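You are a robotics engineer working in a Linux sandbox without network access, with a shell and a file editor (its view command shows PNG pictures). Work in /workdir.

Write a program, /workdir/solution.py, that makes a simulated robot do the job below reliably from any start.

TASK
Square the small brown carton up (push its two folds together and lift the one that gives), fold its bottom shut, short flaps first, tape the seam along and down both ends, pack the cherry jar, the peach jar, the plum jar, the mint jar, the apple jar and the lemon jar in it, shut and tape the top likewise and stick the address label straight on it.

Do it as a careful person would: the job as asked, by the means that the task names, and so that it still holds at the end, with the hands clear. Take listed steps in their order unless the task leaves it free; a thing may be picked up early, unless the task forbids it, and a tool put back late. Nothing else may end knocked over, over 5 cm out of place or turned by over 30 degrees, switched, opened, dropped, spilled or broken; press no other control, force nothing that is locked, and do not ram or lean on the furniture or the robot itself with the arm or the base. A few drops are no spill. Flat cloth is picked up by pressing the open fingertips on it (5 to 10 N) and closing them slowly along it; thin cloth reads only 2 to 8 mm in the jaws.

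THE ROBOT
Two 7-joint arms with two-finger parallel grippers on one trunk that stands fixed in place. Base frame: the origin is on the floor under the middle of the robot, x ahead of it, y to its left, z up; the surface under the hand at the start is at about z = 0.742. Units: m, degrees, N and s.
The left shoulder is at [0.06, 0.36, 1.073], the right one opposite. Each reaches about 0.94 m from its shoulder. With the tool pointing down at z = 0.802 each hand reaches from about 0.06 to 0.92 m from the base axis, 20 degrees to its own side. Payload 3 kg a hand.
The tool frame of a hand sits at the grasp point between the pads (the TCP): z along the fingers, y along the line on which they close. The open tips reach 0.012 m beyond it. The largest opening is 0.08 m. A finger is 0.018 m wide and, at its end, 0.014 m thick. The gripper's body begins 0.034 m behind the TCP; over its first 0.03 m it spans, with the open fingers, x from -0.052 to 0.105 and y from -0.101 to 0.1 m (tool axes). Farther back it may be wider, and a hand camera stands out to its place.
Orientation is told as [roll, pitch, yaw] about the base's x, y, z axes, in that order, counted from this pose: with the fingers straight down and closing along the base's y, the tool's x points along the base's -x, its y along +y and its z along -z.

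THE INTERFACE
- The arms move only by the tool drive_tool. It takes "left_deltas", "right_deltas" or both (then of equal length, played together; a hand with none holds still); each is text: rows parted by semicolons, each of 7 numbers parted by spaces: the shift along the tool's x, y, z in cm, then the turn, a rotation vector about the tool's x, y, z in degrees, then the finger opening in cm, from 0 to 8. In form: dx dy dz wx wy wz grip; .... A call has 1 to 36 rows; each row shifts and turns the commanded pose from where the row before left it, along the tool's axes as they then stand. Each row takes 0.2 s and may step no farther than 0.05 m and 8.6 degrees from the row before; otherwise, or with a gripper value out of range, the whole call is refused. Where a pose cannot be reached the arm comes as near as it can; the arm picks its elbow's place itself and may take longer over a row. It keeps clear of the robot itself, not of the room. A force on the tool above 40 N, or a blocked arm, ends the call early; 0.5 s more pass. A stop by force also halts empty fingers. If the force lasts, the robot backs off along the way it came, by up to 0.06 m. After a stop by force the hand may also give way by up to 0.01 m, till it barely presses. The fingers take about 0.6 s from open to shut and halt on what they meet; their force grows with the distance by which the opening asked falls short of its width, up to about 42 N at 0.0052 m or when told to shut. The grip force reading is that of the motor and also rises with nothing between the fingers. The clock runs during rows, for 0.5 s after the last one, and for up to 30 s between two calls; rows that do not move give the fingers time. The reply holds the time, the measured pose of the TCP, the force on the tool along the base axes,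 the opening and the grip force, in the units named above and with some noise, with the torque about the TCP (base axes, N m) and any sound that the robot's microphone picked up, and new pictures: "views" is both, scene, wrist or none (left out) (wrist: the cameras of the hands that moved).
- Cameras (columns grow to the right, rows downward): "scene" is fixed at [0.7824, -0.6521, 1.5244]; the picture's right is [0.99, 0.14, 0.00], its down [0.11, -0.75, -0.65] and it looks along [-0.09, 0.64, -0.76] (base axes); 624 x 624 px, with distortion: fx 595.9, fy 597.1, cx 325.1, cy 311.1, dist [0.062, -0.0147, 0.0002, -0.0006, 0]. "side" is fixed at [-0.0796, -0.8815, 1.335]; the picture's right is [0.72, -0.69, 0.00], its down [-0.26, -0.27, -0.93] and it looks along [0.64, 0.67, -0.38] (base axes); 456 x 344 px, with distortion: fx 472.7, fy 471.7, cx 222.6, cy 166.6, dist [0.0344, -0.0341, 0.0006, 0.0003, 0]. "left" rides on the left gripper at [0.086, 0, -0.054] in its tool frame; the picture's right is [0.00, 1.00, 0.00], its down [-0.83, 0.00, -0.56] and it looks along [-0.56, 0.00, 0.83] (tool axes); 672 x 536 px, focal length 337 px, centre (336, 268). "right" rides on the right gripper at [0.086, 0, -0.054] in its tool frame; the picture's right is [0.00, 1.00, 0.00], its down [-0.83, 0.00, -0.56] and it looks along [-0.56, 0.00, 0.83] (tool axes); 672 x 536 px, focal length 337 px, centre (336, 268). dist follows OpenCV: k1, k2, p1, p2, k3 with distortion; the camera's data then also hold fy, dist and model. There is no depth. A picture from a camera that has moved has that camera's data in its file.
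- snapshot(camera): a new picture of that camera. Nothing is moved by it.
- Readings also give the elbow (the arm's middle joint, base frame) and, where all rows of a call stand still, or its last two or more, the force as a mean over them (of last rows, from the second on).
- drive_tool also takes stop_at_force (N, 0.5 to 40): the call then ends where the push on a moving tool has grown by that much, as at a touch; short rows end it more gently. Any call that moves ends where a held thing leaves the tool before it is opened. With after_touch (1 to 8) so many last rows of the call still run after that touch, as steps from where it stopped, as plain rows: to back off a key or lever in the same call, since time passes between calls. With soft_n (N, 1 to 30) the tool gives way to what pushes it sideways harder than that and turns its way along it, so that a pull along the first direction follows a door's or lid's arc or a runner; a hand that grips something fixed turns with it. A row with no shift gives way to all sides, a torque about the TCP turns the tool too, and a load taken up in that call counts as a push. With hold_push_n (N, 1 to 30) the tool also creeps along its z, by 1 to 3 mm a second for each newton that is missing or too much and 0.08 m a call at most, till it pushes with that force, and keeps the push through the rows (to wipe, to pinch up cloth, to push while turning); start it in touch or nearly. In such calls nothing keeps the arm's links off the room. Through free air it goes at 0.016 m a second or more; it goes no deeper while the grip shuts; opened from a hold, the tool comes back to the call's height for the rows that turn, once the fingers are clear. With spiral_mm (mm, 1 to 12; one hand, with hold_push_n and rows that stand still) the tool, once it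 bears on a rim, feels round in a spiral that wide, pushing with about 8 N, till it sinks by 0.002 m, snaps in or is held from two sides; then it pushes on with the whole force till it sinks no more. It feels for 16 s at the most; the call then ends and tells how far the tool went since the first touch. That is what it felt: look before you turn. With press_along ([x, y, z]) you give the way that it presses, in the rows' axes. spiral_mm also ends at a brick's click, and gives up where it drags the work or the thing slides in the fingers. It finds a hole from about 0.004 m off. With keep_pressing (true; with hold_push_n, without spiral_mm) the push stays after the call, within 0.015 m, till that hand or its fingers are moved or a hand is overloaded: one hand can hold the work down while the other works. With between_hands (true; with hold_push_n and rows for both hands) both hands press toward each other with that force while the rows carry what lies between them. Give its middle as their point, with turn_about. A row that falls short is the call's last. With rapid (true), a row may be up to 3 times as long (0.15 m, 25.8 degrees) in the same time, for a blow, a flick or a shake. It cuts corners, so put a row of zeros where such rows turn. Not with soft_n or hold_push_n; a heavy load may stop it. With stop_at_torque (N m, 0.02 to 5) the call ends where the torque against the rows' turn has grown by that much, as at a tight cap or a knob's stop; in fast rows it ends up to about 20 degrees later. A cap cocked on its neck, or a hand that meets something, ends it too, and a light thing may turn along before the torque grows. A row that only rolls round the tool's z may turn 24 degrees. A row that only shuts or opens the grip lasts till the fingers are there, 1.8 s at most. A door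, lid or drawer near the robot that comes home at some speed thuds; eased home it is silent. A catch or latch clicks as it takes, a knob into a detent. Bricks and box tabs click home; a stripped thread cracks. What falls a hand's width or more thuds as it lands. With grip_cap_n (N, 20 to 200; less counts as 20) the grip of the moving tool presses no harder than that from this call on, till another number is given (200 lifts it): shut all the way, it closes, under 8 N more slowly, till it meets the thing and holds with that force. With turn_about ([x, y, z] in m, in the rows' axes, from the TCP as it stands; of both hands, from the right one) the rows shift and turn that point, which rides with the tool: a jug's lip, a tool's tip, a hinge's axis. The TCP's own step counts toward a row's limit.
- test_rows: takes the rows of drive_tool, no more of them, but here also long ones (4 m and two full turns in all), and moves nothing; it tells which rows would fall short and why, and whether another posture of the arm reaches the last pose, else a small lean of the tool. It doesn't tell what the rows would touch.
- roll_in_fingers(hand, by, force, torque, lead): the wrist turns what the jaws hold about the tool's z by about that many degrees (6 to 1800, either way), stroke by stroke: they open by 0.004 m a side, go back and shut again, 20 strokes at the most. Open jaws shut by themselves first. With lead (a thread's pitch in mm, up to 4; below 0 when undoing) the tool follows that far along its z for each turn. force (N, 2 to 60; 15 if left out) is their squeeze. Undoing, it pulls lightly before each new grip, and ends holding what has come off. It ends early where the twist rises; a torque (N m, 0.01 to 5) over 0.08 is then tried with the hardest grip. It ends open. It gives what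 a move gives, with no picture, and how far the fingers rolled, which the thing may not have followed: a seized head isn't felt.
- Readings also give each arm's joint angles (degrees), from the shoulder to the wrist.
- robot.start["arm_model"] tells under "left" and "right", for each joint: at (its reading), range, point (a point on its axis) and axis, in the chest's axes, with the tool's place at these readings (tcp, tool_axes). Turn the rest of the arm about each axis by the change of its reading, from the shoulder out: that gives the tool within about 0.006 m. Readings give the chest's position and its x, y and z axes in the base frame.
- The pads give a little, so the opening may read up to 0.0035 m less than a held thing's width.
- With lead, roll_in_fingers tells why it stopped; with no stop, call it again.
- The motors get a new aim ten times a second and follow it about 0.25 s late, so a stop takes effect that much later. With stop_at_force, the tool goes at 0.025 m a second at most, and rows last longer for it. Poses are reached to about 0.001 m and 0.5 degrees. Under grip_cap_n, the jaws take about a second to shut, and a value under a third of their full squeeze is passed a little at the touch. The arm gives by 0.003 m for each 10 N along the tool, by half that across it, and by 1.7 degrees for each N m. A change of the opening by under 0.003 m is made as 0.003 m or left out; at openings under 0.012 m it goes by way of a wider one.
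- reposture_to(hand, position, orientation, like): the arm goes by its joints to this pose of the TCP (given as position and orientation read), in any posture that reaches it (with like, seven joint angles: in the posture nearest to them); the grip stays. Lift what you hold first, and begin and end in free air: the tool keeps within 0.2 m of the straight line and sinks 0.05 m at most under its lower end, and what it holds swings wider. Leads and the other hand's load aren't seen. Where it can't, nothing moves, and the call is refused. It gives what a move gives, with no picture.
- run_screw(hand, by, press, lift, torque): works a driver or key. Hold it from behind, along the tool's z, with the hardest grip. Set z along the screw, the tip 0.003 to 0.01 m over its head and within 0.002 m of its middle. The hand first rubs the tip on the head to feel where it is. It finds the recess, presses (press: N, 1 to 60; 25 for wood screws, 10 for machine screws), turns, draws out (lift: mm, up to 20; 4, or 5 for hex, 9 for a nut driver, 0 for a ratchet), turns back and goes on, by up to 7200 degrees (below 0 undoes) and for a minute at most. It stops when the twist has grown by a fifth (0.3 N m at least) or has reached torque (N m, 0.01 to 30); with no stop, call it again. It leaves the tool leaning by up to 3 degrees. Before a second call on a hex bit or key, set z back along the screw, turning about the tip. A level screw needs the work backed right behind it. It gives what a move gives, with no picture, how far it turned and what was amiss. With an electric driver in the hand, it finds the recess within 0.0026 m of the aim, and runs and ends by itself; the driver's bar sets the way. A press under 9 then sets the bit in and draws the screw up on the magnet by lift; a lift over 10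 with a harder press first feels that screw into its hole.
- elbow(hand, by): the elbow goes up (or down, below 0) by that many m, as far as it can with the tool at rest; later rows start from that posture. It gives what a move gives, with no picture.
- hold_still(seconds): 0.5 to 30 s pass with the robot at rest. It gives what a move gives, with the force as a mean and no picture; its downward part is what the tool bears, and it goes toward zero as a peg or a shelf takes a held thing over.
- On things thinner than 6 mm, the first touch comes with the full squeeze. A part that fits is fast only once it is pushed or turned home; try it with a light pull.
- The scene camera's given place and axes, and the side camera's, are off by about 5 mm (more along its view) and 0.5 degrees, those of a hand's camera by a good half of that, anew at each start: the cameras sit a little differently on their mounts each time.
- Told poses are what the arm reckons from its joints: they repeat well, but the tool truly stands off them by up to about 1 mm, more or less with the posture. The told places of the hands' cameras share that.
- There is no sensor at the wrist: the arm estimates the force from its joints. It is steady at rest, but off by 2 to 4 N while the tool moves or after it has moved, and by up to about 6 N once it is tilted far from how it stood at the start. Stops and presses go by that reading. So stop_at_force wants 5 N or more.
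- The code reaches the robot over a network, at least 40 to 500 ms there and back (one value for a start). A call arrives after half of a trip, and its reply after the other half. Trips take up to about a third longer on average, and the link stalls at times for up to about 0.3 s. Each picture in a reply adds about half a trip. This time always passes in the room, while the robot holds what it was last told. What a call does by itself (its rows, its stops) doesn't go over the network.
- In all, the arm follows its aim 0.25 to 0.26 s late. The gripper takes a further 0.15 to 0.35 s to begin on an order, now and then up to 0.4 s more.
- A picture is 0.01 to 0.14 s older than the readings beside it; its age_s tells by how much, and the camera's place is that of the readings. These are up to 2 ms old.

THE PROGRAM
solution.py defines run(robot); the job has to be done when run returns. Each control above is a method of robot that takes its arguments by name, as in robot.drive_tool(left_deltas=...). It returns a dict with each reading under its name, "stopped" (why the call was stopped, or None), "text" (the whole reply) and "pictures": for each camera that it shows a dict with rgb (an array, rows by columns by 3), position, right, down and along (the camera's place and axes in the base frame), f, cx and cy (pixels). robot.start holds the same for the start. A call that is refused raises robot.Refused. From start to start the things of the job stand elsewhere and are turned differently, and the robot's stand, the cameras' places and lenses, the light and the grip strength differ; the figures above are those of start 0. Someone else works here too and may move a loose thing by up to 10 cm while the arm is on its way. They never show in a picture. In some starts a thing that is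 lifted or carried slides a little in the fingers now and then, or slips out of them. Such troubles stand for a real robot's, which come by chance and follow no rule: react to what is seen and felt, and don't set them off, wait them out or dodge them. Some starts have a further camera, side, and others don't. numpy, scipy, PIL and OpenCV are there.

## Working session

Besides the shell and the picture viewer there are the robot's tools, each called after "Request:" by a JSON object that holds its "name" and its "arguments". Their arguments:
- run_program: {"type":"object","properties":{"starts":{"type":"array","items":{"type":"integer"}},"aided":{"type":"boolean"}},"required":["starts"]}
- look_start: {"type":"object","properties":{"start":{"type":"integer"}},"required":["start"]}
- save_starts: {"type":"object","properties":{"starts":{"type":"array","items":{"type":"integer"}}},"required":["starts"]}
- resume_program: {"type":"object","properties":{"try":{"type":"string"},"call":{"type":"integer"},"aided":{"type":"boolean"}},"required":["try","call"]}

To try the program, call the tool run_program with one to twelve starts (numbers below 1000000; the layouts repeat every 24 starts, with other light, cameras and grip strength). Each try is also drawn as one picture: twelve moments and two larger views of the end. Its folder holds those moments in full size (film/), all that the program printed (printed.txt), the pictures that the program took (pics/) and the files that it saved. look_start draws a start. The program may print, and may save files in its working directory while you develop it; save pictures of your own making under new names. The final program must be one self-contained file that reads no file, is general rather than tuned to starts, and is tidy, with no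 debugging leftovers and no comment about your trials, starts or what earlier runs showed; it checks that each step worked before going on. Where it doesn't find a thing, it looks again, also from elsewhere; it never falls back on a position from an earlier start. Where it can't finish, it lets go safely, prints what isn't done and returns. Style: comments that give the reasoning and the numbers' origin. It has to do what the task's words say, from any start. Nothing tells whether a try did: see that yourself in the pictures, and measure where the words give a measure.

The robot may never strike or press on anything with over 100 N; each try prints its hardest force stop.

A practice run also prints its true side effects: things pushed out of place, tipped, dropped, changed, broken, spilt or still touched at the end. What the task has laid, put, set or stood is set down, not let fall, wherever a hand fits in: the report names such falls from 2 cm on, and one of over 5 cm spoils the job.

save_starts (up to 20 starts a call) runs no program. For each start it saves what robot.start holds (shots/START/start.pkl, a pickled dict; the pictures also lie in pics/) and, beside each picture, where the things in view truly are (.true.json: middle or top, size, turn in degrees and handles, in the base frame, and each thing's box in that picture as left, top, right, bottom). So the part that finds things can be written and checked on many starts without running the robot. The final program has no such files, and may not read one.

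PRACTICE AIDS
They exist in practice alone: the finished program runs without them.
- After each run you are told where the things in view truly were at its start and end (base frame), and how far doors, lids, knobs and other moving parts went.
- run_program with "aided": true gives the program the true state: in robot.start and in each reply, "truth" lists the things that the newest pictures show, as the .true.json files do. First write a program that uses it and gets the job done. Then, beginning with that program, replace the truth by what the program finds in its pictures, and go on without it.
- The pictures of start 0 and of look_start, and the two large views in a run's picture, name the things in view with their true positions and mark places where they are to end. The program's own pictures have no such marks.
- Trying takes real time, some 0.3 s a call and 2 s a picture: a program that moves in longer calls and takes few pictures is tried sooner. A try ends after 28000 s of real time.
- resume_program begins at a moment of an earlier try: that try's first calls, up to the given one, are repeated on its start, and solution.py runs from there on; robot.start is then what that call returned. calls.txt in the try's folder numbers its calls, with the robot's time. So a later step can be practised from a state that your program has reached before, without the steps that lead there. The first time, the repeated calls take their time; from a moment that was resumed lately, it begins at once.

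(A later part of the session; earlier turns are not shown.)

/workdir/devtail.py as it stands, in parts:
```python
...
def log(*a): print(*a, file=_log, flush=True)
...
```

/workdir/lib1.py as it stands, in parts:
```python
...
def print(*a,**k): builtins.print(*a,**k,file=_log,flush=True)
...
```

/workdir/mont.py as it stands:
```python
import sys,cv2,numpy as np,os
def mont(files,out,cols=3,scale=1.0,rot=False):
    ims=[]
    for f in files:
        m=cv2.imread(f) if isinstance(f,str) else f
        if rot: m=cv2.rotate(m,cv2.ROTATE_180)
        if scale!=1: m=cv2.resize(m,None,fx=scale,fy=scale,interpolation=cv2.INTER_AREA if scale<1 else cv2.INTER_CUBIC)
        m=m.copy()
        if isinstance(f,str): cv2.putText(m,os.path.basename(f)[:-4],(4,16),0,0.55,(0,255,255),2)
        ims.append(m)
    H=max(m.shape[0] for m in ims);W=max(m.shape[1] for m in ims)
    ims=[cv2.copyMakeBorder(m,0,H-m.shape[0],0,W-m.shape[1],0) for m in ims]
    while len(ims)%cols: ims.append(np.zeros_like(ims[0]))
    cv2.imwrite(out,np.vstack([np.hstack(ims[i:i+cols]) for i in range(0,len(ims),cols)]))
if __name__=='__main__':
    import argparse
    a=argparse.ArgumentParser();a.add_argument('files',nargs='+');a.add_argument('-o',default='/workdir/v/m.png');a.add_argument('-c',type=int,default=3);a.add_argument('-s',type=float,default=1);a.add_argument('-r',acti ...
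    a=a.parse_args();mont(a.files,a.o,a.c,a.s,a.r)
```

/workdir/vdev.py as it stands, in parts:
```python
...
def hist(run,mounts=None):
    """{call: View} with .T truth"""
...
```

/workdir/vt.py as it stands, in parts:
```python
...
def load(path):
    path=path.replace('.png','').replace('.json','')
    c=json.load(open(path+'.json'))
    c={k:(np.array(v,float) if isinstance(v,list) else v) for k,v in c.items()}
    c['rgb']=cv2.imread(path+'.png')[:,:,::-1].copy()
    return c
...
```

```bash
cd /workdir && for s in 12 14 16 17 19; do echo "# $s"; grep -E "fold_long_flap:1235|fold_shut:12(18|20|24)|lay_strip:1303" runs/061_start$s/log.txt | sed -E 's/ q[-0-9,]+//; s/^([0-9]+) [a-z_]+:/\1 :/; s/0\.([0-9]{3})/.\1/g' | cut -c1-90; grep -E "fold_shut:1210" runs/061_start$s/log.txt | tail -1 | cut -c1-90; done
```

```text
# 12
146 :1235  |l .570,.107,.926 lag -0.4,1.1,7.1 F -6,-1,15 g79.8 
151 :1218  |l .574,.104,.925 lag 0.3,-2.8,7.3 F -4,-6,13 g79.8 
153 :1235  |r .653,.067,.926 lag 0.6,-0.4,3.8 F 4,-3,8 g79.8 
154 :1220  |l .572,.111,.926 lag -0.1,-0.1,7.1 F -5,-3,14 g80.1 
155 :1224  |r .636,.091,.925 lag -1.1,1.7,8.3 F -0,-1,17 g80.1 
180 :1303  |r .640,.022,.926 lag 0.6,-0.1,5.8 F -2,0,14 g79.8 
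366 :1235  |l .578,.097,.852 lag -0.2,0.9,7.0 F -4,3,17 g79.8 
371 :1218  |l .583,.093,.851 lag -0.1,-6.0,7.4 F -3,-10,15 g79.6 
373 :1235  |r .663,.061,.852 lag 0.3,-0.2,3.7 F 2,-1,8 g79.8 
374 :1220  |l .581,.102,.852 lag -0.7,-1.7,7.0 F -1,-3,16 g79.8 
375 :1224  |r .645,.084,.851 lag -1.5,1.0,8.3 F -3,-2,15 g79.3 
401 :1303  |r .651,.014,.852 lag -0.3,-0.0,5.8 F -2,-2,14 g79.8 
364 fold_shut:1210  |r 0.640,0.001,0.851 lag -0.0,0.3,6.6 F -5,-3,16 g79.6 q9,41,24,97,-8,
# 14
147 :1235  |l .570,.093,.925 lag 0.1,0.8,6.0 F 0,5,14 g80.0 
152 :1218  |l .575,.086,.924 lag 0.8,-1.9,6.3 F -2,1,11 g79.8 
154 :1235  |r .652,.045,.926 lag 0.3,-1.1,3.8 F 1,-2,7 g79.6 
155 :1220  |l .574,.093,.925 lag 0.7,0.3,6.1 F 1,3,13 g79.6 
156 :1224  |r .636,.069,.925 lag -1.3,0.7,8.6 F -6,-4,18 g80.0 
183 :1303  |r .635,-.004,.926 lag 0.1,-0.8,5.9 F -2,-1,13 g80.0 
389 :1235  |l .576,.086,.853 lag 0.2,0.5,8.2 F 1,0,4 g80.0 STOP stopped in row 21 (left ha
== TROUBLE stopped in row 21 (left hand): the force on the tool passed its limit at 40 N (
387 fold_shut:1210  |r 0.638,-0.010,0.850 lag 0.6,-0.8,7.2 F -4,-4,16 g79.6 q2,43,31,98,-1
# 16
148 :1235  |l .577,.091,.925 lag -0.4,0.5,6.3 F -3,4,15 g80.1 
153 :1218  |l .566,.085,.924 lag 1.9,-0.9,7.1 F 3,-0,10 g80.1 
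155 :1235  |r .643,.043,.926 lag 1.2,-0.6,3.9 F 2,-5,7 g79.8 
156 :1220  |l .565,.091,.925 lag 1.7,0.8,6.5 F 3,4,14 g79.5 
157 :1224  |r .626,.068,.925 lag -0.6,1.1,7.8 F -1,0,15 g79.8 
192 :1303  |r .624,-.003,.925 lag -0.2,-0.7,5.0 F -4,-1,11 g80.1 
380 :1235  |l .579,.080,.853 lag -0.5,0.8,7.7 F 1,0,4 g80.1 STOP stopped in row 21 (left h
== TROUBLE stopped in row 21 (left hand): the force on the tool passed its limit at 40 N (
378 fold_shut:1210  |r 0.639,-0.018,0.850 lag 0.4,-0.4,6.3 F -2,-4,13 g80.1 q1,42,31,100,-
# 17
149 :1235  |l .576,.047,.925 lag -0.0,0.8,6.0 F -3,5,12 g79.9 
154 :1218  |l .586,.045,.923 lag 0.4,-2.1,6.1 F -3,-2,11 g79.9 
156 :1235  |r .663,.004,.926 lag -0.0,-0.8,4.4 F -0,-4,11 g79.9 
157 :1220  |l .585,.051,.925 lag 0.1,0.2,5.8 F -1,3,10 g79.9 
158 :1224  |r .647,.029,.926 lag -1.1,1.2,9.1 F -6,-3,21 g79.9 
187 :1303  |r .654,-.038,.926 lag -0.7,-0.2,6.4 F -5,-2,16 g79.9 
377 :1235  |l .576,.048,.851 lag 0.2,-0.5,5.7 F -1,4,12 g79.9 
382 :1218  |l .579,.044,.849 lag 1.2,-5.0,5.9 F 1,-5,9 g79.7 
384 :1235  |r .656,.009,.852 lag 0.5,-0.5,4.1 F 2,-2,10 g79.7 
385 :1220  |l .576,.053,.851 lag 0.3,-1.1,5.8 F -1,-1,14 g79.9 
386 :1224  |r .639,.034,.852 lag -1.7,1.7,8.8 F -7,-2,22 g79.9 
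413 :1303  |r .636,-.038,.852 lag 0.5,-0.5,6.4 F -0,0,3 g79.9 STOP stopped in row 10 (righ
== TROUBLE stopped in row 10 (right hand): the force on the tool passed its limit at 40 N 
375 fold_shut:1210  |r 0.638,-0.048,0.851 lag 0.5,-0.7,7.0 F -6,-4,18 g79.7 q-9,43,39,103,
# 19
165 :1235  |l .572,.052,.925 lag 0.0,0.7,5.9 F -5,5,11 g79.6 
170 :1218  |l .573,.051,.923 lag 1.6,-1.8,5.9 F -1,0,10 g79.6 
172 :1235  |r .650,.013,.926 lag 0.5,-0.7,3.7 F 3,-3,6 g80.0 
173 :1220  |l .571,.058,.925 lag 0.9,0.3,5.8 F -3,2,11 g79.6 
174 :1224  |r .633,.037,.925 lag -1.4,0.9,8.3 F -6,-2,18 g80.0 
200 :1303  |r .634,-.031,.926 lag -0.6,0.3,5.6 F -1,-2,13 g80.0 
389 :1235  |l .578,.047,.851 lag -0.4,0.5,5.8 F -2,3,11 g79.6 
394 :1218  |l .572,.047,.850 lag 1.7,-2.6,6.1 F 2,-2,9 g79.2 
396 :1235  |r .650,.009,.851 lag 1.0,-1.4,3.4 F -1,-3,10 g80.0 
397 :1220  |l .569,.054,.850 lag 0.2,0.3,5.4 F 0,-0,10 g79.6 
398 :1224  |r .633,.033,.851 lag -1.0,1.3,8.1 F -3,-2,20 g80.0 
424 :1303  |r .629,-.037,.852 lag -0.2,-1.0,5.5 F -4,-5,16 g80.0 
387 fold_shut:1210  |r 0.639,-0.050,0.849 lag 0.1,-0.7,7.4 F -4,-2,16 g79.6 q-8,43,38,102,
```

```bash
cd /workdir && for s in 20 22; do echo "# $s"; ./D 061_start$s | sed -n '/STEP 5/,$p' | tail -n +2 | head -44; done; echo "# 12";  ./D 061_start12 | sed -n '/STEP 5/,/STEP 6/p' | sed -n 7,24p
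```

```text
# 20
152 1246 RP F 0,-1,-1 g79.9 
154 1246 RP F -0,-1,1 g79.9 
  LOC take_gun:1248 gun_outline .6739 .4273 -0.9 [.011] share 0.82
156 1255  F 1,1,-2 g49.9 
157 1256  F 1,-2,1 g49.9 
158 1257  F -0,0,-1 g22.1 ROL -0.1,-0.1,-0.1 T0.26 
159 1259  F 2,-0,-6 g22.1 ROL -0.6,-0.4,0.5 T0.44 
160 1260  F 1,-1,-7 g22.1 ROL -0.4,1.0,-1.9 T0.40 
161 1284  F 1,1,-4 g22.1 ROL 0.5,1.9,0.6 T-0.04 
162 1277  F 2,2,-2 g22.1 ROL 0.2,-0.0,0.3 T-0.11 
163 1277  F -0,3,-3 g22.1 ROL 0.5,0.2,0.1 T-0.08 
164 1290  F -1,0,-3 g22.1 ROL 0.2,0.1,0.0 T-0.14 
165 1290  F -0,1,-5 g22.1 ROL -0.0,-0.2,0.0 T-0.14 
166 1290  F -0,0,-5 g22.1 ROL -2.0,-2.6,0.6 T0.35 
167 1290  F -2,-1,-5 g22.1 ROL -3.2,-2.8,0.4 T0.49 
168 1290  F -2,-1,-5 g22.1 ROL -3.9,-3.7,0.3 T0.48 
169 1290  F -3,-1,-3 g22.1 ROL -5.1,-3.6,0.0 T0.47 
170 1277  F -0,-0,-4 g22.1 ROL -2.3,-4.0,1.6 T0.31 
171 1277  F -0,2,-4 g22.1 ROL -0.1,-0.2,0.2 T-0.02 
172 1277  F 2,3,-3 g22.1 ROL -0.4,-0.9,0.3 T0.05 
173 1277  F 2,1,-2 g22.1 ROL -0.4,-0.3,-0.2 T-0.10 
174 1290  F 0,1,-3 g22.1 ROL -0.4,-0.7,-0.2 T-0.16 
175 1290  F 1,2,-4 g22.1 ROL -0.5,-1.0,-0.1 T-0.00 
176 1290  F -1,1,-2 g22.1 ROL -2.7,-3.2,0.2 T0.31 
177 1290  F -4,0,-4 g22.1 ROL -4.5,-3.8,-0.1 T0.53 
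178 1290  F -4,-2,-4 g22.1 ROL -5.5,-4.2,-0.8 T0.62 
179 1290  F -5,-2,-2 g22.1 ROL -5.8,-3.9,-0.8 T0.76 
180 1277  F -2,-1,-3 g22.1 ROL -2.7,-5.1,0.0 T0.39 
181 1277  F 2,2,-3 g22.1 ROL 0.3,0.3,-0.1 T-0.12 
182 1277  F -0,3,-2 g22.1 ROL -0.6,-1.1,0.4 T-0.02 
183 1277  F -0,1,-3 g22.1 ROL -0.6,-0.9,-0.3 T0.06 
184 1290  F -1,2,-4 g22.1 ROL 0.3,-0.5,0.4 T-0.17 
185 1290  F -0,1,-4 g22.1 ROL -0.5,-1.4,0.5 T0.17 
186 1290  F -3,1,-3 g22.1 ROL -3.9,-3.5,-0.4 T0.53 
187 1290  F -4,-3,-4 g22.1 ROL -5.1,-3.8,-0.6 T0.60 
188 1290  F -5,-1,-5 g22.3 ROL -5.4,-3.8,-0.7 T0.70 
189 1290  F -4,1,-4 g22.6 ROL -6.2,-3.5,-1.1 T0.81 
190 1277  F 0,-1,-4 g22.6 ROL -1.9,-5.1,0.5 T0.38 
191 1277  F 1,2,-5 g22.1 ROL 0.2,-0.0,-0.4 T-0.06 
== TROUBLE the tape does not take ['tape:1323', 'lay_strip:1298']
     .6145 .0295 .8630 psi 17.1 
# 22
172 1246 RP F -0,1,-1 g80.0 
174 1246 RP F 0,-1,-1 g80.0 
  LOC take_gun:1248 gun_outline .6659 .4131 -12.2 [.011] share 0.81
176 1255  F 2,-1,-0 g50.1 
177 1256  F 2,0,-2 g50.1 
178 1257  F 2,-1,-1 g22.0 ROL 0.7,0.5,-0.5 T0.31 
179 1259  F 0,0,-5 g22.0 ROL -0.2,-0.2,-0.6 T0.24 
180 1260  F 0,1,-4 g22.0 ROL 0.2,0.3,-2.4 T0.26 
181 1284  F -1,3,-3 g22.0 ROL 1.0,-0.1,-0.7 T-0.03 
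182 1277  F -0,2,-1 g22.0 ROL -0.2,0.4,-0.8 T-0.15 
183 1277  F 0,1,-2 g22.0 ROL -1.2,0.0,-0.7 T-0.17 
184 1290  F -0,2,-3 g22.0 ROL -0.5,-0.3,-0.4 T-0.15 
185 1290  F -3,1,-2 g22.0 ROL -2.7,-0.8,-0.8 T0.38 
186 1290  F -5,0,-2 g22.1 ROL -5.0,-1.5,-1.1 T0.58 
187 1290  F -4,0,-2 g22.1 ROL -5.3,-1.9,-1.1 T0.64 
188 1290  F -4,0,-2 g22.2 ROL -6.1,-1.5,-0.7 T0.64 
189 1290  F -5,-0,-2 g22.4 ROL -5.8,-2.1,-1.4 T0.62 
190 1277  F -4,2,-2 g22.4 ROL -5.4,-0.4,-1.1 T0.49 
191 1277  F -2,1,-3 g22.0 ROL -0.2,-0.2,-0.4 T-0.20 
192 1277  F 0,2,-2 g22.0 ROL -0.7,-0.1,-1.3 T-0.11 
193 1277  F 0,2,-3 g22.0 ROL -0.5,0.1,-0.2 T-0.09 
194 1290  F 1,3,-3 g22.0 ROL -0.7,-0.5,-0.9 T-0.16 
195 1290  F -2,2,-1 g22.0 ROL -3.0,-0.8,-0.9 T0.23 
196 1290  F -4,-1,-3 g22.0 ROL -5.6,-0.9,-0.9 T0.48 
197 1290  F -5,-1,-3 g22.1 ROL -5.8,-1.5,-1.4 T0.57 
198 1290  F -4,-0,-4 g22.2 ROL -5.6,-1.0,-1.3 T0.58 
199 1277  F -4,1,-4 g22.2 ROL -5.4,-1.0,-1.2 T0.64 
200 1277  F 0,2,-2 g22.0 ROL 0.1,-0.5,-0.8 T-0.30 
201 1277  F 1,2,-0 g22.0 ROL -1.0,0.2,-0.8 T-0.28 
202 1277  F -1,1,-1 g22.0 ROL -0.3,0.3,-1.1 T-0.24 
203 1290  F -1,-0,-1 g22.0 ROL -0.6,-0.1,-0.7 T-0.16 
204 1290  F -2,1,-2 g22.0 ROL -3.7,-0.8,-1.6 T0.41 
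205 1290  F -4,0,-3 g22.1 ROL -5.4,-1.0,-0.8 T0.56 
206 1290  F -4,0,-2 g22.2 ROL -5.7,-1.0,-1.8 T0.54 
207 1290  F -4,0,-0 g22.4 ROL -6.6,-0.9,-2.1 T0.66 
208 1277  F -4,1,-3 g22.4 ROL -5.7,-0.2,-2.1 T0.54 
209 1277  F 1,3,-2 g22.0 ROL 0.0,0.3,-1.3 T-0.19 
== TROUBLE the tape does not take ['tape:1323', 'lay_strip:1298']
     .6085 .0320 .8630 psi 19.0 
# 12
167 1257  F -3,-4,4 g22.1 ROL 0.2,1.0,-1.1 T-0.15 
168 1259  F -1,-3,-5 g22.1 ROL -0.4,0.6,-1.8 T0.01 
169 1260  F -1,-1,-4 g22.1 ROL -0.4,0.4,-0.4 T0.20 
170 1284  F -1,-2,-8 g22.1 ROL 0.9,0.9,0.1 T-0.17 
171 1277  F -0,-4,-7 g22.1 ROL -0.8,0.6,-0.2 T-0.31 
172 1277  F -1,-3,-8 g22.1 ROL -0.6,0.5,-0.4 T-0.42 
173 1290  F -1,-4,-7 g22.1 ROL -0.4,0.4,-0.4 T-0.05 
174 1290  F -1,-5,-8 g22.1 ROL -1.9,1.2,-0.1 T-0.04 
175 1290  F -5,-4,-7 g22.1 ROL -6.3,0.4,-0.9 T0.53 
176 1277  F -4,-4,-7 g22.1 ROL -6.0,1.0,-1.4 T0.45 heard: rip 
177 1277  F -3,-2,-6 g22.1 ROL -0.4,0.5,-0.3 T-0.43 heard: rip 
178 1299  F -3,-2,1 g22.1 ROL -0.3,0.3,2.6 T-0.42 
179 1277  F -4,-4,2 g22.1 ROL -2.1,-1.6,2.5 T-0.26 heard: rip 
180 1303  |r .640,.022,.926 lag 0.6,-0.1,5.8 F -2,0,14 g79.8 
181 1277  F -1,-3,-2 g21.8 ROL -3.0,-0.2,1.7 T0.19 heard: rip, rip, rip, rip 
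182 1277  F -1,-4,-5 g22.1 ROL -0.8,0.4,-0.4 T-0.56 heard: rip 
183 1310  F 1,-4,-6 g22.1 ROL 0.6,0.2,-0.8 T-0.78 
184 1310  F 3,-3,-6 g22.1 ROL 3.5,-0.0,-2.2 T-1.15 heard: rip 
```

```bash
cd /workdir && for s in 12 13 14 15 16 17 18 19 20 22 23; do echo "# $s $(grep -m1 'take_gun.*gun_outline' runs/061_start$s/log.txt | cut -c32-) | $(grep -m1 -A1 'STEP 0' -A12 runs/061_start$s/log.txt | grep -o 'tape  [-0-9.,]* y[-0-9.]* t[0-9]*')  $(sed -n '/STEP 5/,$p' runs/061_start$s/log.txt | grep -E ':1290' | grep -o 'ROL.*' | awk '{split($2,a,","); if (a[1]<-4 && !d) {print; d=1}}')  $(sed -n '/STEP 5/,/STEP 6/p' runs/061_start$s/log.txt | grep -c ':1290')"; done; grep -A3 TROUBLE runs/061_start2[023]/log.txt | grep -o "tape  .*" | cut -c1-60; grep -E "^1(6[4-9]|70) " runs/061_start20/log.txt | cut -c1-140;  grep -E "^17[3-5] " runs/061_start12/log.txt | cut -c1-140; ls runs/061_start20/film runs/061_start20/pics | tail -8
```

```text
# 12  0.7094 0.4848 15.8 [0.011] share 0.64 |   ROL -6.3,0.4,-0.9 T0.53   3
# 13  0.7527 0.3100 -1.8 [0.011] share 0.79 |   ROL -5.3,0.2,-1.0 T0.73   9
# 14  0.6985 0.4887 -3.2 [0.011] share 0.82 |   ROL -5.0,0.4,-1.5 T0.60   4
# 15  0.7118 0.3681 13.0 [0.011] share 0.84 |   ROL -5.6,0.4,-0.9 T0.73   3
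# 16  0.6747 0.5094 -0.5 [0.012] share 0.75 |   ROL -4.5,-0.9,-0.7 T1.08   8
# 17  0.7276 0.3880 12.7 [0.011] share 0.91 |   ROL -5.6,-0.8,-1.1 T0.77   5
# 18  0.6700 0.4637 9.8 [0.011] share 0.82 |   ROL -6.1,-1.0,-1.2 T0.29   3
# 19  0.7013 0.4277 -10.0 [0.011] share 0.84 |   ROL -4.7,-1.2,-1.1 T0.84   3
# 20  0.6739 0.4273 -0.9 [0.011] share 0.82 |   ROL -5.1,-3.6,0.0 T0.47   18
# 22  0.6659 0.4131 -12.2 [0.011] share 0.81 |   ROL -5.0,-1.5,-1.1 T0.58   16
# 23  0.6693 0.3633 9.6 [0.011] share 0.85 |   ROL -4.7,-1.4,-2.0 T0.69   15
164 lay_strip:1290  |l 0.463,-0.020,1.040 lag -0.4,-0.2,-0.1 F -1,0,-3 g22.1 q-6,-1,38,147,135,65,-156 ROL 0.2,0.1,0.0 T-0.14 
165 lay_strip:1290  |l 0.468,-0.019,1.040 lag -0.6,-0.4,-0.1 F -0,1,-5 g22.1 q-6,-1,38,146,134,65,-156 ROL -0.0,-0.2,0.0 T-0.14 
166 lay_strip:1290  |l 0.473,-0.018,1.041 lag -0.6,-1.1,0.8 F -0,0,-5 g22.1 q-6,0,37,145,133,65,-155 ROL -2.0,-2.6,0.6 T0.35 
167 lay_strip:1290  |l 0.476,-0.017,1.041 lag -1.1,-1.1,0.7 F -2,-1,-5 g22.1 q-6,1,37,145,132,66,-155 ROL -3.2,-2.8,0.4 T0.49 
168 lay_strip:1290  |l 0.478,-0.017,1.041 lag -0.8,-1.8,0.7 F -2,-1,-5 g22.1 q-7,1,37,144,132,65,-155 ROL -3.9,-3.7,0.3 T0.48 
169 lay_strip:1290  |l 0.479,-0.016,1.041 lag -1.8,-1.8,0.5 F -3,-1,-3 g22.1 q-7,1,37,144,132,66,-154 ROL -5.1,-3.6,0.0 T0.47 
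170 roll:1277  |l 0.479,-0.016,1.084 lag -1.0,-1.4,1.7 F -0,-0,-4 g22.1 q-6,-6,37,144,132,64,-148 ROL -2.3,-4.0,1.6 T0.31 
173 lay_strip:1290  |l 0.467,0.028,1.040 lag -0.6,0.2,-0.4 F -1,-4,-7 g22.1 q-7,-6,34,152,134,68,-154 ROL -0.4,0.4,-0.4 T-0.05 
174 lay_strip:1290  |l 0.471,0.030,1.041 lag -1.2,0.5,0.1 F -1,-5,-8 g22.1 q-8,-6,34,151,133,68,-154 ROL -1.9,1.2,-0.1 T-0.04 
175 lay_strip:1290  |l 0.475,0.031,1.040 lag -1.7,-0.6,-0.2 F -5,-4,-7 g22.1 q-8,-5,34,151,132,68,-152 ROL -6.3,0.4,-0.9 T0.53 
179_scene.json
179_scene.png
181_left.json
181_left.png
183_left.json
183_left.png
224_scene.json
224_scene.png
```

```bash
cd /workdir && ls runs/061_start20/film runs/061_start22/film; python3 - <<'E'
import cv2,glob,numpy as np
ims=[]
for s in (20,22,23):
    f=sorted(glob.glob(f'runs/061_start{s}/film/*.png'))
    for g in f[-2:]:
        m=cv2.imread(g); print(g,m.shape); ims.append(m)
from mont import mont
mont(ims,'v/m.png',cols=3,scale=0.9,rot=False)
E
```

```text
runs/061_start20/film:
00_0s.png
01_14s.png
02_38s.png
03_70s.png
04_93s.png
05_120s.png
06_138s.png
07_179s.png
08_208s.png
09_267s.png
10_301s.png
11_347s.png

runs/061_start22/film:
00_0s.png
01_17s.png
02_51s.png
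03_75s.png
04_98s.png
05_145s.png
06_175s.png
07_235s.png
08_272s.png
09_315s.png
10_399s.png
11_416s.png
runs/061_start20/film/10_301s.png (400, 640, 3)
runs/061_start20/film/11_347s.png (400, 640, 3)
runs/061_start22/film/10_399s.png (400, 640, 3)
runs/061_start22/film/11_416s.png (400, 640, 3)
runs/061_start23/film/10_313s.png (400, 640, 3)
runs/061_start23/film/11_362s.png (400, 640, 3)
```

View /workdir/v/m.png

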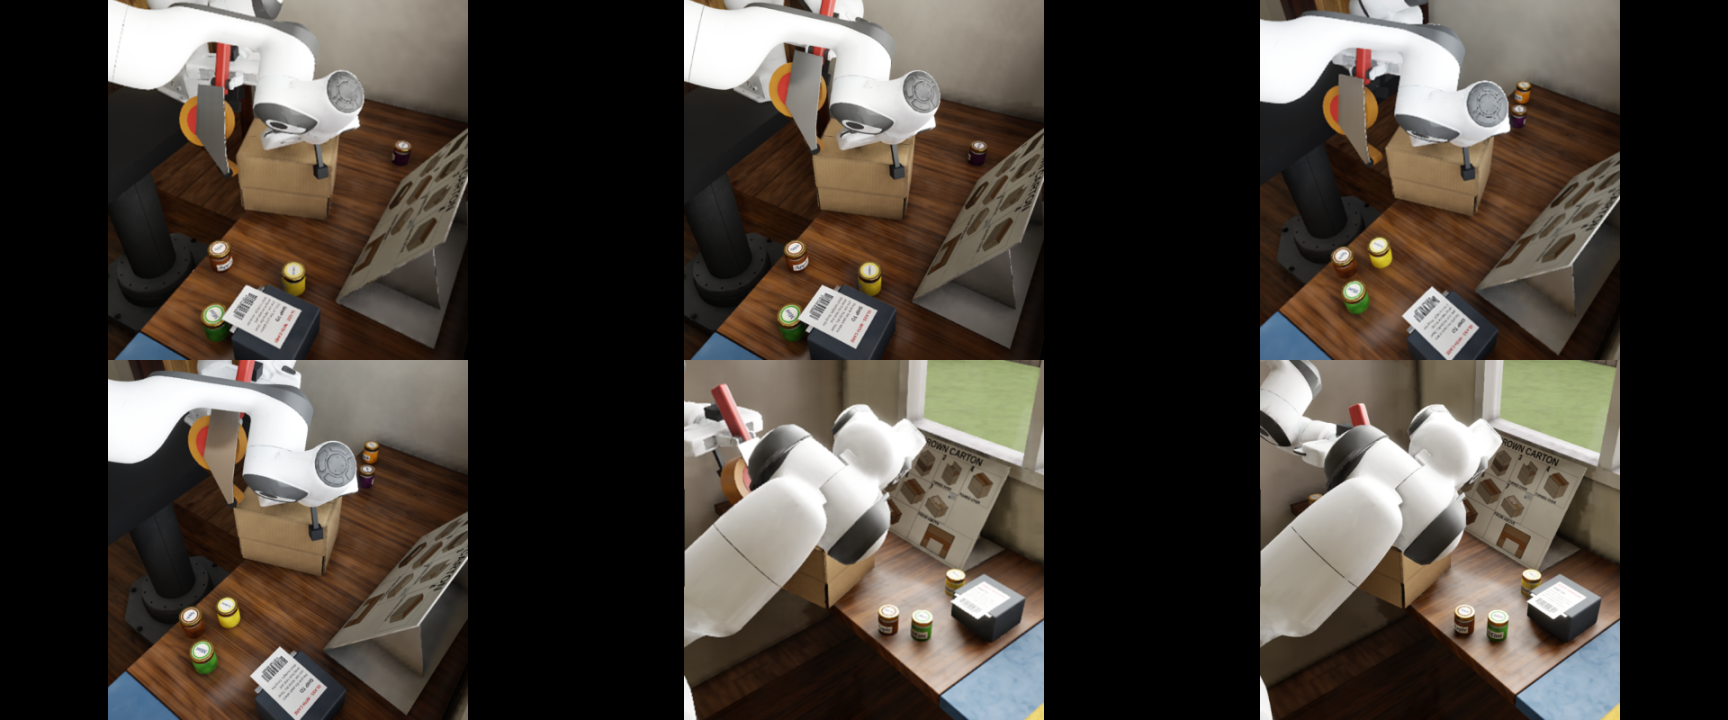

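```bash
cd /workdir && cat > t2.py <<'E'
import re,sys,glob,numpy as np
for run in sorted(glob.glob(f'runs/{sys.argv[1]}_start*')):
    L=open(run+'/log.txt').read().split('\n'); step=0; out=[]; i=0
    P=lambda l:(np.array(re.search(r'ROL (\S+)',l)[1].split(','),float),float(re.search(r' T(\S+)',l)[1]),float(re.search(r' g(\S+)',l)[1]))
    while i<len(L):
        l=L[i]
        if l.startswith('== STEP'): step=int(l.split()[2])
        if ':1290' in l:
            j=i
            while ':1290' in L[j]: j+=1
            b=P(L[i-1]); e=P(L[j-1]); r=P(L[j]); f=P(L[j+1])
            out.append('[%d n%d dT %.2f/%.2f lag %.1f/%.1f n %.1f g%.1f %s]'%(step,j-i,e[1]-(b[1]+f[1])/2,r[1]-(b[1]+f[1])/2,-e[0][0],-r[0][0],e[0][1]-b[0][1],e[2],'RIP'*('rip' in L[j])+'rip'*('rip' in L[j+1])+'SNAP'*('snap' in L[j]+L[j+1])))
            i=j
        i+=1
    print(run[-2:],*out)
E
python3 t2.py 061; python3 - <<'E'
import pickle
h=pickle.load(open('/workdir/runs/061_start20/hist.pkl','rb'))
print({k:v for k,v in h[-1][3].items() if 'tape' in k})
E
grep -o "left_grip.\{0,30\}" runs/061_start20/calls.txt | head -2; sed -n 158,160p runs/061_start20/calls.txt | cut -c1-200
```

```text
12 [5 n3 dT 0.96/0.88 lag 6.3/6.0 n -0.1 g22.1 RIPrip] [10 n3 dT 1.09/0.81 lag 5.7/5.3 n -0.2 g22.1 RIPripSNAP]
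13 [5 n3 dT 0.84/0.78 lag 5.3/4.6 n -0.1 g22.0 ] [5 n6 dT 0.91/0.86 lag 6.0/5.6 n -0.4 g22.3 RIP]
14 [5 n4 dT 0.66/0.48 lag 5.5/4.7 n 0.3 g22.0 rip]
15 [5 n3 dT 0.68/0.77 lag 5.6/5.7 n -0.2 g22.1 RIP]
16 [5 n3 dT 0.64/0.54 lag 4.5/3.9 n -0.5 g21.9 ] [5 n5 dT 0.85/0.63 lag 5.8/5.3 n 0.1 g22.2 RIP]
17 [5 n5 dT 0.86/0.74 lag 6.7/5.9 n -0.7 g22.1 RIP] [10 n3 dT 0.78/0.85 lag 6.0/4.8 n -0.2 g22.1 RIP]
18 [5 n3 dT 0.67/0.83 lag 6.1/5.3 n -0.7 g22.1 RIP]
19 [5 n3 dT 0.77/0.69 lag 4.7/4.5 n -0.8 g21.8 RIP] [10 n3 dT 0.83/0.95 lag 6.4/6.1 n -0.2 g21.8 RIPripSNAP]
20 [5 n6 dT 0.52/0.36 lag 5.1/2.3 n -3.8 g22.1 ] [5 n6 dT 0.87/0.50 lag 5.8/2.7 n -3.6 g22.1 ] [5 n6 dT 0.81/0.38 lag 6.2/1.9 n -2.6 g22.6 ]
21
22 [5 n6 dT 0.80/0.68 lag 5.8/5.4 n -2.1 g22.4 ] [5 n5 dT 0.77/0.83 lag 5.6/5.4 n -1.1 g22.2 ] [5 n5 dT 0.88/0.76 lag 6.6/5.7 n -1.2 g22.4 ]
23 [5 n5 dT 0.70/0.51 lag 5.0/4.3 n -1.4 g22.0 ] [5 n5 dT 0.79/0.67 lag 6.1/5.4 n -1.1 g22.0 ] [5 n5 dT 0.76/0.70 lag 6.4/5.9 n -0.7 g22.2 ]
{'red tape gun': {'name': 'red tape gun', 'centre': [0.768, 0.446, 0.771], 'size': [0.307, 0.125, 0.058], 'yaw': -1.0, 'tilt': 0, 'foot_top_z': [0.742, 0.8], 'handles': [[0.675, 0.429, 0.771]], 'n': 59}}
158 282.4 s drive_tool
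159 283.8 s drive_tool
160 285.5 s drive_tool
```

```bash
cd /workdir && for s in 20 22 23 15; do echo "# $s"; sed -n '/STEP 4/,/STEP 5/p' runs/061_start$s/log.txt | grep -v "^    cher" | tail -8 | sed -n '1,2p;5,6p' | sed -E 's/^([0-9]+) [a-z_]+:/\1 :/; s/0\.([0-9]{3})/.\1/g' | cut -c1-150; done; sed -n 1,200p sim.py | head -80
```

```text
# 20
145 :1220  |l .579,.056,.925 lag 0.9,1.1,6.0 F 1,1,12 g79.7 q-1,18,32,127,67,20,-107 
146 :1224  |r .640,.031,.925 lag -1.0,1.2,8.3 F -8,-0,15 g79.9 q0,55,38,71,9,78,-114 
  LOC find_box:918 top_outline .6144 .0277 17.5 [86.8 90.  -0. ] share 1.00
      TRUTH box .6140 .0295 .8630 psi 17.2 age 0 ctn [.637, -.044, .863] y17.0 t90 lebo 90 frbo 90 riwa 90 ribo 90 bawa 90 babo 90 lewa 90
# 22
165 :1220  |l .573,.059,.925 lag 1.1,0.9,6.2 F 1,4,12 g79.8 q0,17,30,128,70,20,-109 
166 :1224  |r .635,.035,.925 lag -0.8,0.9,8.6 F -6,-4,16 g80.0 q-4,59,47,70,0,79,-111 
  LOC find_box:918 top_outline .6086 .0313 19.3 [87.5 90.  -0. ] share 0.98
      TRUTH box .6080 .0320 .8630 psi 19.1 age 0 ctn [.632, -.041, .863] y19.0 t90 lebo 90 frbo 90 lewa 89 ribo 90 babo 90 riwa 89 bawa 91
# 23
165 :1220  |l .573,.052,.926 lag 0.1,0.1,6.7 F -2,-0,14 g79.6 q-4,18,35,128,67,19,-108 
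166 :1224  |r .635,.028,.925 lag -1.7,1.7,7.9 F -8,-3,18 g80.0 q-5,57,45,73,3,77,-111 
  LOC find_box:918 top_outline .6065 .0230 17.0 [88.9 90.   0. ] share 1.00
      TRUTH box .6050 .0235 .8630 psi 17.2 age 0 ctn [.626, -0.05, .863] y17.0 t90 ribo 90 riwa 89 babo 90 bawa 91 lebo 90 lewa 89 frbo 90
# 15
175 :1220  |l .580,.066,.925 lag -0.6,-0.3,6.5 F -6,2,19 g80.0 q-0,17,30,128,71,19,-108 
176 :1224  |r .644,.045,.927 lag -1.2,0.6,9.9 F -3,-5,17 g80.0 q3,59,38,62,6,84,-115 
  LOC find_box:918 top_outline .6258 .0406 22.1 [88.1 90.   0. ] share 0.98
      TRUTH box .6250 .0415 .8630 psi 22.2 age 0 ctn [.654, -0.03, .863] y22.0 t90 lebo 90 frbo 90 lewa 90 ribo 90 babo 90 riwa 90 bawa 90
"""offline kinematic stand-in for the robot: postures, reach, arm-arm and arm-wall clearance"""
import numpy as np, kin
from kin import Rot,Arm,rot
from scipy.spatial import cKDTree
R0=np.diag([-1.,1,-1])
def boxpts(x,y,z,d=0.008):
    g=[np.linspace(a,b,max(2,int((b-a)/d)+1)) for a,b in(x,y,z)]
    P=np.stack(np.meshgrid(*g,indexing='ij'),-1).reshape(-1,3)
    on=np.zeros(len(P),bool)
    for i in range(3): on|=(P[:,i]==g[i][0])|(P[:,i]==g[i][-1])
    return P[on]
def _body():
    B=boxpts((-.031,.031),(-.1,.1),(-.1,-.034)); B[:,0]*=np.interp(abs(B[:,1]),[0.03,0.1],[1,0.65])
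    a=np.linspace(0,6.28,24); W=np.array([[.045*np.cos(t),.045*np.sin(t),z] for t in a for z in np.arange(-.2,-.1,.012)])
    return np.vstack([B,boxpts((-.052,-.028),(-.016,.016),(-.077,-.04)),boxpts((.079,.105),(-.013,.013),(-.075,-.049)),boxpts((.03,.08),(-.01,.01),(-.085,-.07)),W])
BODY=_body()
def fingers(g):
    F=boxpts((-.009,.009),(0,1),(-.034,.012),0.006); F=F[(F[:,1]==0)|(F[:,1]==1)]; F[:,1]=g/2+F[:,1]*np.interp(F[:,2],[-.02,.008],[.026,.014])
    return np.vstack([F,F*[1,-1,1]])
def links(A,q):
    p,R,P,Ax=A.fk(q,True); S=[]
    for a,b,r in((1,2,.06),(2,3,.06)):
        for t in np.linspace(0,1,7): S.append([*(P[a]+(P[b]-P[a])*t),r])
    sg=1 if A.h=='right' else -1; f=-sg*Ax[4]; y=Ax[5]*sg
    for k in(-.055,0,.055): S.append([*(P[3]+Ax[3]*k),.055])
    for t,k,r in((.34,0,.058),(.3,0,.058),(.25,0,.058),(.2,.02,.055),(.15,.05,.045),(.1,.075,.04),(.05,.085,.042),(0,.08,.05),(0,.04,.048),(0,0,.048)): S.append([*(P[4]+f*t+y*k),r])
    for t in(.03,.07,.11,.14): S.append([*(P[6]-R[:,2]*t),.047])
    return np.array(S),p,R,P
class Fake:
    def __init__(s,start=kin.S,wall=0.53,q=None):
        s.A={h:Arm(h,start) for h in('left','right')}; s.q={h:np.array(q[h] if q else start[h+'_joint angles'],float) for h in s.A}
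        s.g={h:0.08 for h in s.A}; s.cmd={h:s.A[h].fk(s.q[h]) for h in s.A}; s.wall=wall; s.start=s.reply(); s.extra=None; s.env=None; s.n=0; s.verbose=True
    def reply(s):
        r={'stopped':None,'text':'','clock':0,'pictures':{}}
        for h in s.A:
            p,R=s.cmd[h]; r[h+'_position']=list(np.round(p,4)); r[h+'_orientation']=list(Rot.from_matrix(R@R0.T).as_euler('xyz',degrees=True))
            r[h+'_wrist_force']=r[h+'_torque']=[0,0,0]; r[h+'_opening']=s.g[h]; r[h+'_grip_force']=0; r[h+'_joint angles']=list(s.q[h]); r[h+'_elbow']=list(s.A[h].fk(s.q[h],True)[2][3])
        return r
    def measure(s,m):
        L={h:links(s.A[h],s.q[h]) for h in s.A}; H={h:np.vstack([BODY,fingers(s.g[h])])@L[h][2].T+L[h][1] for h in s.A}
        if s.extra is not None: H['left']=np.vstack([H['left'],s.extra@L['left'][2].T+L['left'][1]])
        l,r=L['left'][0],L['right'][0]
        d=min((np.linalg.norm(l[:,None,:3]-r[None,:,:3],axis=2)-l[:,3:]-r[:,3]).min(),(cKDTree(H['left']).query(r[:,:3])[0]-r[:,3]).min(),(cKDTree(H['right']).query(l[:,:3])[0]-l[:,3]).min(),cKDTree(H['left']).query(H['right'][::2])[0].min())
        v={'arms':d,'wall':s.wall-max((l[7:,1]+l[7:,3]).max(),H['left'][:,1].max())}
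        for h in s.A:
            v[h[0]+'lim']=np.minimum(s.q[h]-s.A[h].lim[:,0],s.A[h].lim[:,1]-s.q[h]).min()/1000; v[h[0]+'q4']=s.q[h][3]/1000; v[h[0]+'q6']=s.q[h][5]/1000
            v[h[0]+'z']=min(H[h][:len(BODY),2].min(),(L[h][0][:,2]-L[h][0][:,3]).min())-0.742
            if s.env: v[h[0]+'env']=s.env(H[h][:len(BODY)])
        for k in v: m[k]=min(m.get(k,9),v[k])
    def say(s,m,tag):
        s.n+=1
        if s.verbose: print('%3d'%s.n,tag,' '.join('%s %d'%(k,v*1000) for k,v in m.items() if k in('arms','wall') or (k[0] in tag and v<{'lim':.012,'q4':.055,'q6':.012,'z':.08,'env':.02}[k[1:]])),*[h[0]+str(np.round(s.q[h]).astype(int).tolist()).replace(' ','') for h in s.A if h[0] in tag])
    def drive_tool(s,left_deltas=None,right_deltas=None,**k):
        rows={h:[[float(v) for v in r.split()] for r in d.split(';')] for h,d in(('left',left_deltas),('right',right_deltas)) if d}; m={}; bad=''
        for i in range(len(next(iter(rows.values())))):
            for h in rows:
                r=rows[h][i]; p,R=s.cmd[h]
                for t in(.5,1):
                    c=(p+R@np.array(r[:3])/100*t,R@Rot.from_rotvec(np.array(r[3:6])*t,degrees=True).as_matrix())
                    s.q[h],ok=s.A[h].ik(*c,s.q[h])
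                s.cmd[h]=c; s.g[h]=r[6]/100
                if not ok and h not in bad: bad+=' FAIL %s ROW %d'%(h,i)
            s.measure(m)
        s.say(m,''.join(h[0] for h in rows)+bad.upper()); return s.reply()
    def elbow(s,hand,by):
        A=s.A[hand]; q=s.q[hand]; z0=A.fk(q,True)[2][3][2]; m={}
        for _ in range(150):
            p,R,P,Ax=A.fk(q,True); n=np.linalg.svd(np.vstack([np.cross(Ax,p-P).T,Ax.T]))[2][-1]
            c=[A.ik(*s.cmd[hand],q+sg*2*n)[0] for sg in(1,-1)]; zs=[A.fk(x,True)[2][3][2]*np.sign(by) for x in c]; i=int(np.argmax(zs))
            if zs[i]<=P[3][2]*np.sign(by)+1e-5 or abs(P[3][2]-z0)>=abs(by): break
            q=c[i]
        s.q[hand]=q; s.measure(m); s.say(m,hand[0]+' ELBOW'); return s.reply()
    def reposture_to(s,hand,position,orientation,like):
        c=(np.array(position),kin.rpy(*orientation)); q,ok=s.A[hand].ik(*c,np.array(like,float),pull=np.array(like,float)); q0=s.q[hand]; m={}
        for t in np.linspace(0,1,10): s.q[hand]=q0+(q-q0)*t; s.measure(m)
        s.cmd[hand]=c; s.say(m,hand[0]+' REPOST'+('' if ok else ' FAIL')); return s.reply()
    def hold_still(s,seconds): return s.reply()
    def snapshot(s,camera): return {'pictures':{camera:None}}

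GUN=np.vstack([boxpts((-.11,.015),(-.011,.011),(-.018,.018)),boxpts((.0,.125),(-.045,.015),(.022,.028)),np.array([[.081+.051*np.cos(t),-.023+.051*np.sin(t),z] for t in np.linspace(0,6.28,30) for z in(-.026,0,.022)]),boxpts((.125,.194),(.01,.047),(-.027,.028))])
```

```bash
cd /workdir && cat fake.py; cat src/d_room.py
```

```text
"""offline kinematic run of the whole job on a surveyed layout. fake.py [-v] layouts..."""
import sys,os,glob,pickle,numpy as np
import sim
G={'__name__':'sol'}
exec(compile(''.join(open(f).read() for f in sorted(glob.glob('/workdir/src/*.py'))),'sol','exec'),G)
globals().update({k:v for k,v in G.items() if k[0]!='_'})
def unpack(o):
    if isinstance(o,tuple) and o and isinstance(o[0],str): return {"F":Frame,"P":Pose}[o[0]](*o[1:])
    if isinstance(o,dict): return {k:unpack(v) for k,v in o.items()}
    return o
def stack():
    f=sys._getframe(); out=[]
    while f:
        if isinstance(f.f_locals.get('self'),Job) and f.f_code.co_name[0]!='<': out.append(f)
        f=f.f_back
    return out
class F2(sim.Fake):
    Refused=KeyError
    def measure(s,m):
        st=stack(); names=[f.f_code.co_name for f in st]; s.extra=sim.GUN if any('home' in f.f_locals for f in st) and s.g['left']<0.01 else None
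        super().measure(m); room=s.job.room
        but=[f.f_locals['name'] for f in st if 'name' in f.f_locals]
        for h in s.A:
            L,p,R,_=sim.links(s.A[h],s.q[h]); H=np.vstack(hand_parts(s.g[h]*100)[2 if 'take_gun' in names or 'tape' in names or 'take_label' in names else 0:])@R.T+p
            low=L[L[:,2]-L[:,3]<1.0]
            e=min([room.clearance(H,but)]+[room.clearance(l[None,:3],but)-l[3] for l in low])
            m[h[0]+'env']=min(m.get(h[0]+'env',9),e)
    def say(s,m,tag):
        f=stack()[0]; lim=dict(arms=.008,wall=.01,lim=.005,q4=.035,q6=.002,z=.008,env=.003)
        bad=['%s %d'%(k,v*1000) for k,v in m.items() if (k in lim and v<lim[k]) or (k not in lim and k[0] in tag[:2] and v<lim[k[1:]])]
        if bad or 'FAIL' in tag or s.verbose:
            print('  %s:%d'%(f.f_code.co_name,f.f_lineno),tag,*(bad if not s.verbose else ['%s %d'%(k,v*1000) for k,v in m.items() if k in('arms','wall','lenv','renv')]+['!']*bool(bad)+bad),*[h[0]+str(np.round(s.q[h]).astype(int).tolist()).replace(' ','') for h in s.A if h[0] in tag[:2]])
def go(i,verbose=False,steps=range(1,12)):
    ck=unpack(pickle.load(open(f'/workdir/v/lay{i}.pkl','rb')))
    r=F2(wall=ck['room']['wall'],q={'left':[5,8,0,112,0,50,-85],'right':[15,8,0,112,0,50,-75]}); r.verbose=verbose
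    job=r.job=Job(r); job.__dict__.update(ck['job']); job.room.__dict__.update(ck['room']); job.choose_work_place()
    A=job.arms
    A.look=lambda *h,**k:[]; job.holds_jar=lambda h:True
    job.room.notice_jars=lambda *a,**k:list(job.room.jars)
    def fl(views,angle,spread): job.angle=angle; return True
    job.find_lying=fl; job.find_box=lambda v,f,*a,**k:list(f)
    G['locate']=lambda views,shape,feat,z,near,*a,**k:(Frame(*near,z),[0],1.0)
    def opening(h):
        n=stack()[0].f_code.co_name if stack() else ''
        return {'pinch_flap':0.0034,'take_gun':0.022}.get(n,r.g[h])
    A.opening=opening
    note=A.note
    def note2(*a,**k): note(*a,**k); A.sounds='rip snap'
    A.note=note2
    def press(hand,d,lag,point=None):
        t=0.012 if lag>0.005 and hand=='left' else 0.005
        A.shift(hand,d*(t+lag)); return t,t+lag
    A.press=press
    pass
    print('LAYOUT',i,'work',job.work.pose.round(3),'flat',job.flat.pose.round(3),'wall %.3f'%job.room.wall,'gun',job.room.gun.pose.round(3),'label',job.room.label.pose.round(3))
    tj=job.take_jar
    def tj2(h,n,*a):
        o=tj(h,n,*a)
        if abs(o[0])>5: print('   grip',n,o,'yaw %.0f'%yaw_of(h,A.aim[h]),'free %.4f'%job.room.room_for((A.aim[h]-0.02*Z).opened(6.4),[n]))
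        return o
    job.take_jar=tj2
    j0=dict(job.room.jars)
    for k,(name,step) in enumerate(job.steps()):
        if k==0 or k>max(steps): continue
        r.verbose=verbose and k in steps
        try: step()
        except Trouble as e: print('  TROUBLE',name,e); break
        if k==1: print('   parked',*['%s %.2f,%.2f>%.2f,%.2f'%(n[:2],*j0[n][:2],*p[:2]) for n,p in job.room.jars.items() if norm(p-j0[n])>0.001])
    return job
if __name__=='__main__':
    a=sys.argv[1:]; v='-v' in a; st=range(1,12)
    for x in a:
        if x.startswith('s'): st=eval('['+x[1:]+']')
    for i in a:
        if i.isdigit(): go(int(i),v,st)


# ---------------------------------------------------------------- what stands where

TRANSIT = TABLE + 0.19  # the TCP's height on its way: above the upright carton's open flaps
JAR_OPEN = 6.4          # 9 mm to spare on each side of a jar
PARK_GRIP = -0.008      # the TCP over the lid when a jar is set aside,
PACK_GRIP = 0.004       # and when it is packed: the hand's body must stay above the carton's rim


def outside(frame, along, across, points):
    """The level distance of points from a rectangle in a frame."""
    local = frame.local(points)[..., :2]
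    low, high = np.transpose([along, across])
    return norm(np.maximum(0, np.maximum(low - local, local - high)))


def upright_grip(place, yaw, lean, grip):
    """Leaning about the line on which the fingers close keeps the pads upright on a jar."""
    return Pose(place, turn(Z, yaw) @ down(pitch=-lean), grip)


class Room:
    """The things on the table as last seen, and the room that they leave for the hands."""

    def __init__(self):
        self.jars = {}  # the middles of the lids, for the jars that stand on the table
        self.gun = self.label = self.leaflet = None
        self.front = self.right = self.wall = None

    def clearance(self, points, but=()):
        """The least distance from points to the wall, the leaflet, the gun, the feeder and the jars."""
        def gap(level, top):
            return np.hypot(level, np.maximum(points[:, 2] - top, 0)).min()

        a, n, h = self.leaflet.local(points).T
        ahead = np.maximum(LEAFLET_SLOPE * h - a, 0) / np.hypot(1, LEAFLET_SLOPE)
        return min(self.wall - points[:, 1].max(), np.hypot(ahead, np.maximum(abs(n) - LEAFLET_HALF, 0)).min(),
                   gap(outside(self.gun, (-0.06, 0.06), (-0.012, 0.012), points), GUN_Z + 0.018),
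                   gap(outside(self.gun, (0.06, 0.25), (-0.05, 0.08), points), GUN_Z + 0.028),
                   gap(outside(self.label, (-LABEL_L / 2, 0.086), (-0.06, 0.06), points), LABEL_Z),
                   *(gap(np.maximum(norm((points - lid)[:, :2]) - JAR_R, 0), lid[2])
                     for name, lid in self.jars.items() if name not in but))

    def room_for(self, pose, but=()):
        return self.clearance(pose.world(np.vstack(hand_parts(pose.grip))), but)

    def jar_grip(self, hand, name, lid, heights, leans):
        """The handiest way to stand round a jar, as (yaw, lean, height), or None."""
        best, best_score = None, -np.inf
        for height, lean, twist in product(heights, leans, np.arange(-105, 196, 7.5)):  # as the last joint allows
            # Beyond 12 mm more room is of no use; then the least twist and lean and the deepest grip win.
            cost = 2e-5 * abs(twist) + 1e-4 * abs(lean) + 0.2 * height
            if 0.012 - cost < best_score:
                continue
            yaw = bearing(hand, lid) - SIDE[hand] * twist
            pose = upright_grip(lid + height * Z, yaw, lean, JAR_OPEN)
            # Close to the robot a hand that leans would line up with its forearm, where the wrist is singular.
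            cramped = norm((pose.world(-0.21 * Z) - SHOULDER[hand])[:2]) < 0.45 + 0.004 * abs(lean)
            spare = min(spare_reach(hand, pose), spare_reach(hand, pose.raised_to(TRANSIT)))
            if spare > 0.007 and not cramped:
                free = min(self.room_for(pose, [name]), spare / 2, 0.012)
                if free > 0.003 and free - cost > best_score:
                    best, best_score = (yaw, lean, height), free - cost
        return best

    def notice_jars(self, views, middle, reach, ignore=lambda place: False):
        """Takes the jars' places from new pictures, also of those that were moved. Returns the names seen."""
        seen, strays = {}, []
        for group in gather_lids(views, middle, reach):
            place = lid_place(group)
            known = [name for name, lid in self.jars.items() if norm(lid - place) < 0.015]
            if known:
                seen[known[0]] = place
            elif not ignore(place):
                strays.append(group)
        missing = [name for name in self.jars if name not in seen]
        for name, group in name_jars(strays, missing, self.jars).items():
            if norm(lid_place(group) - self.jars[name]) < 0.13:  # things are moved by 0.1 m at most
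                seen[name] = lid_place(group)
        self.jars.update(seen)
        return list(seen)
```

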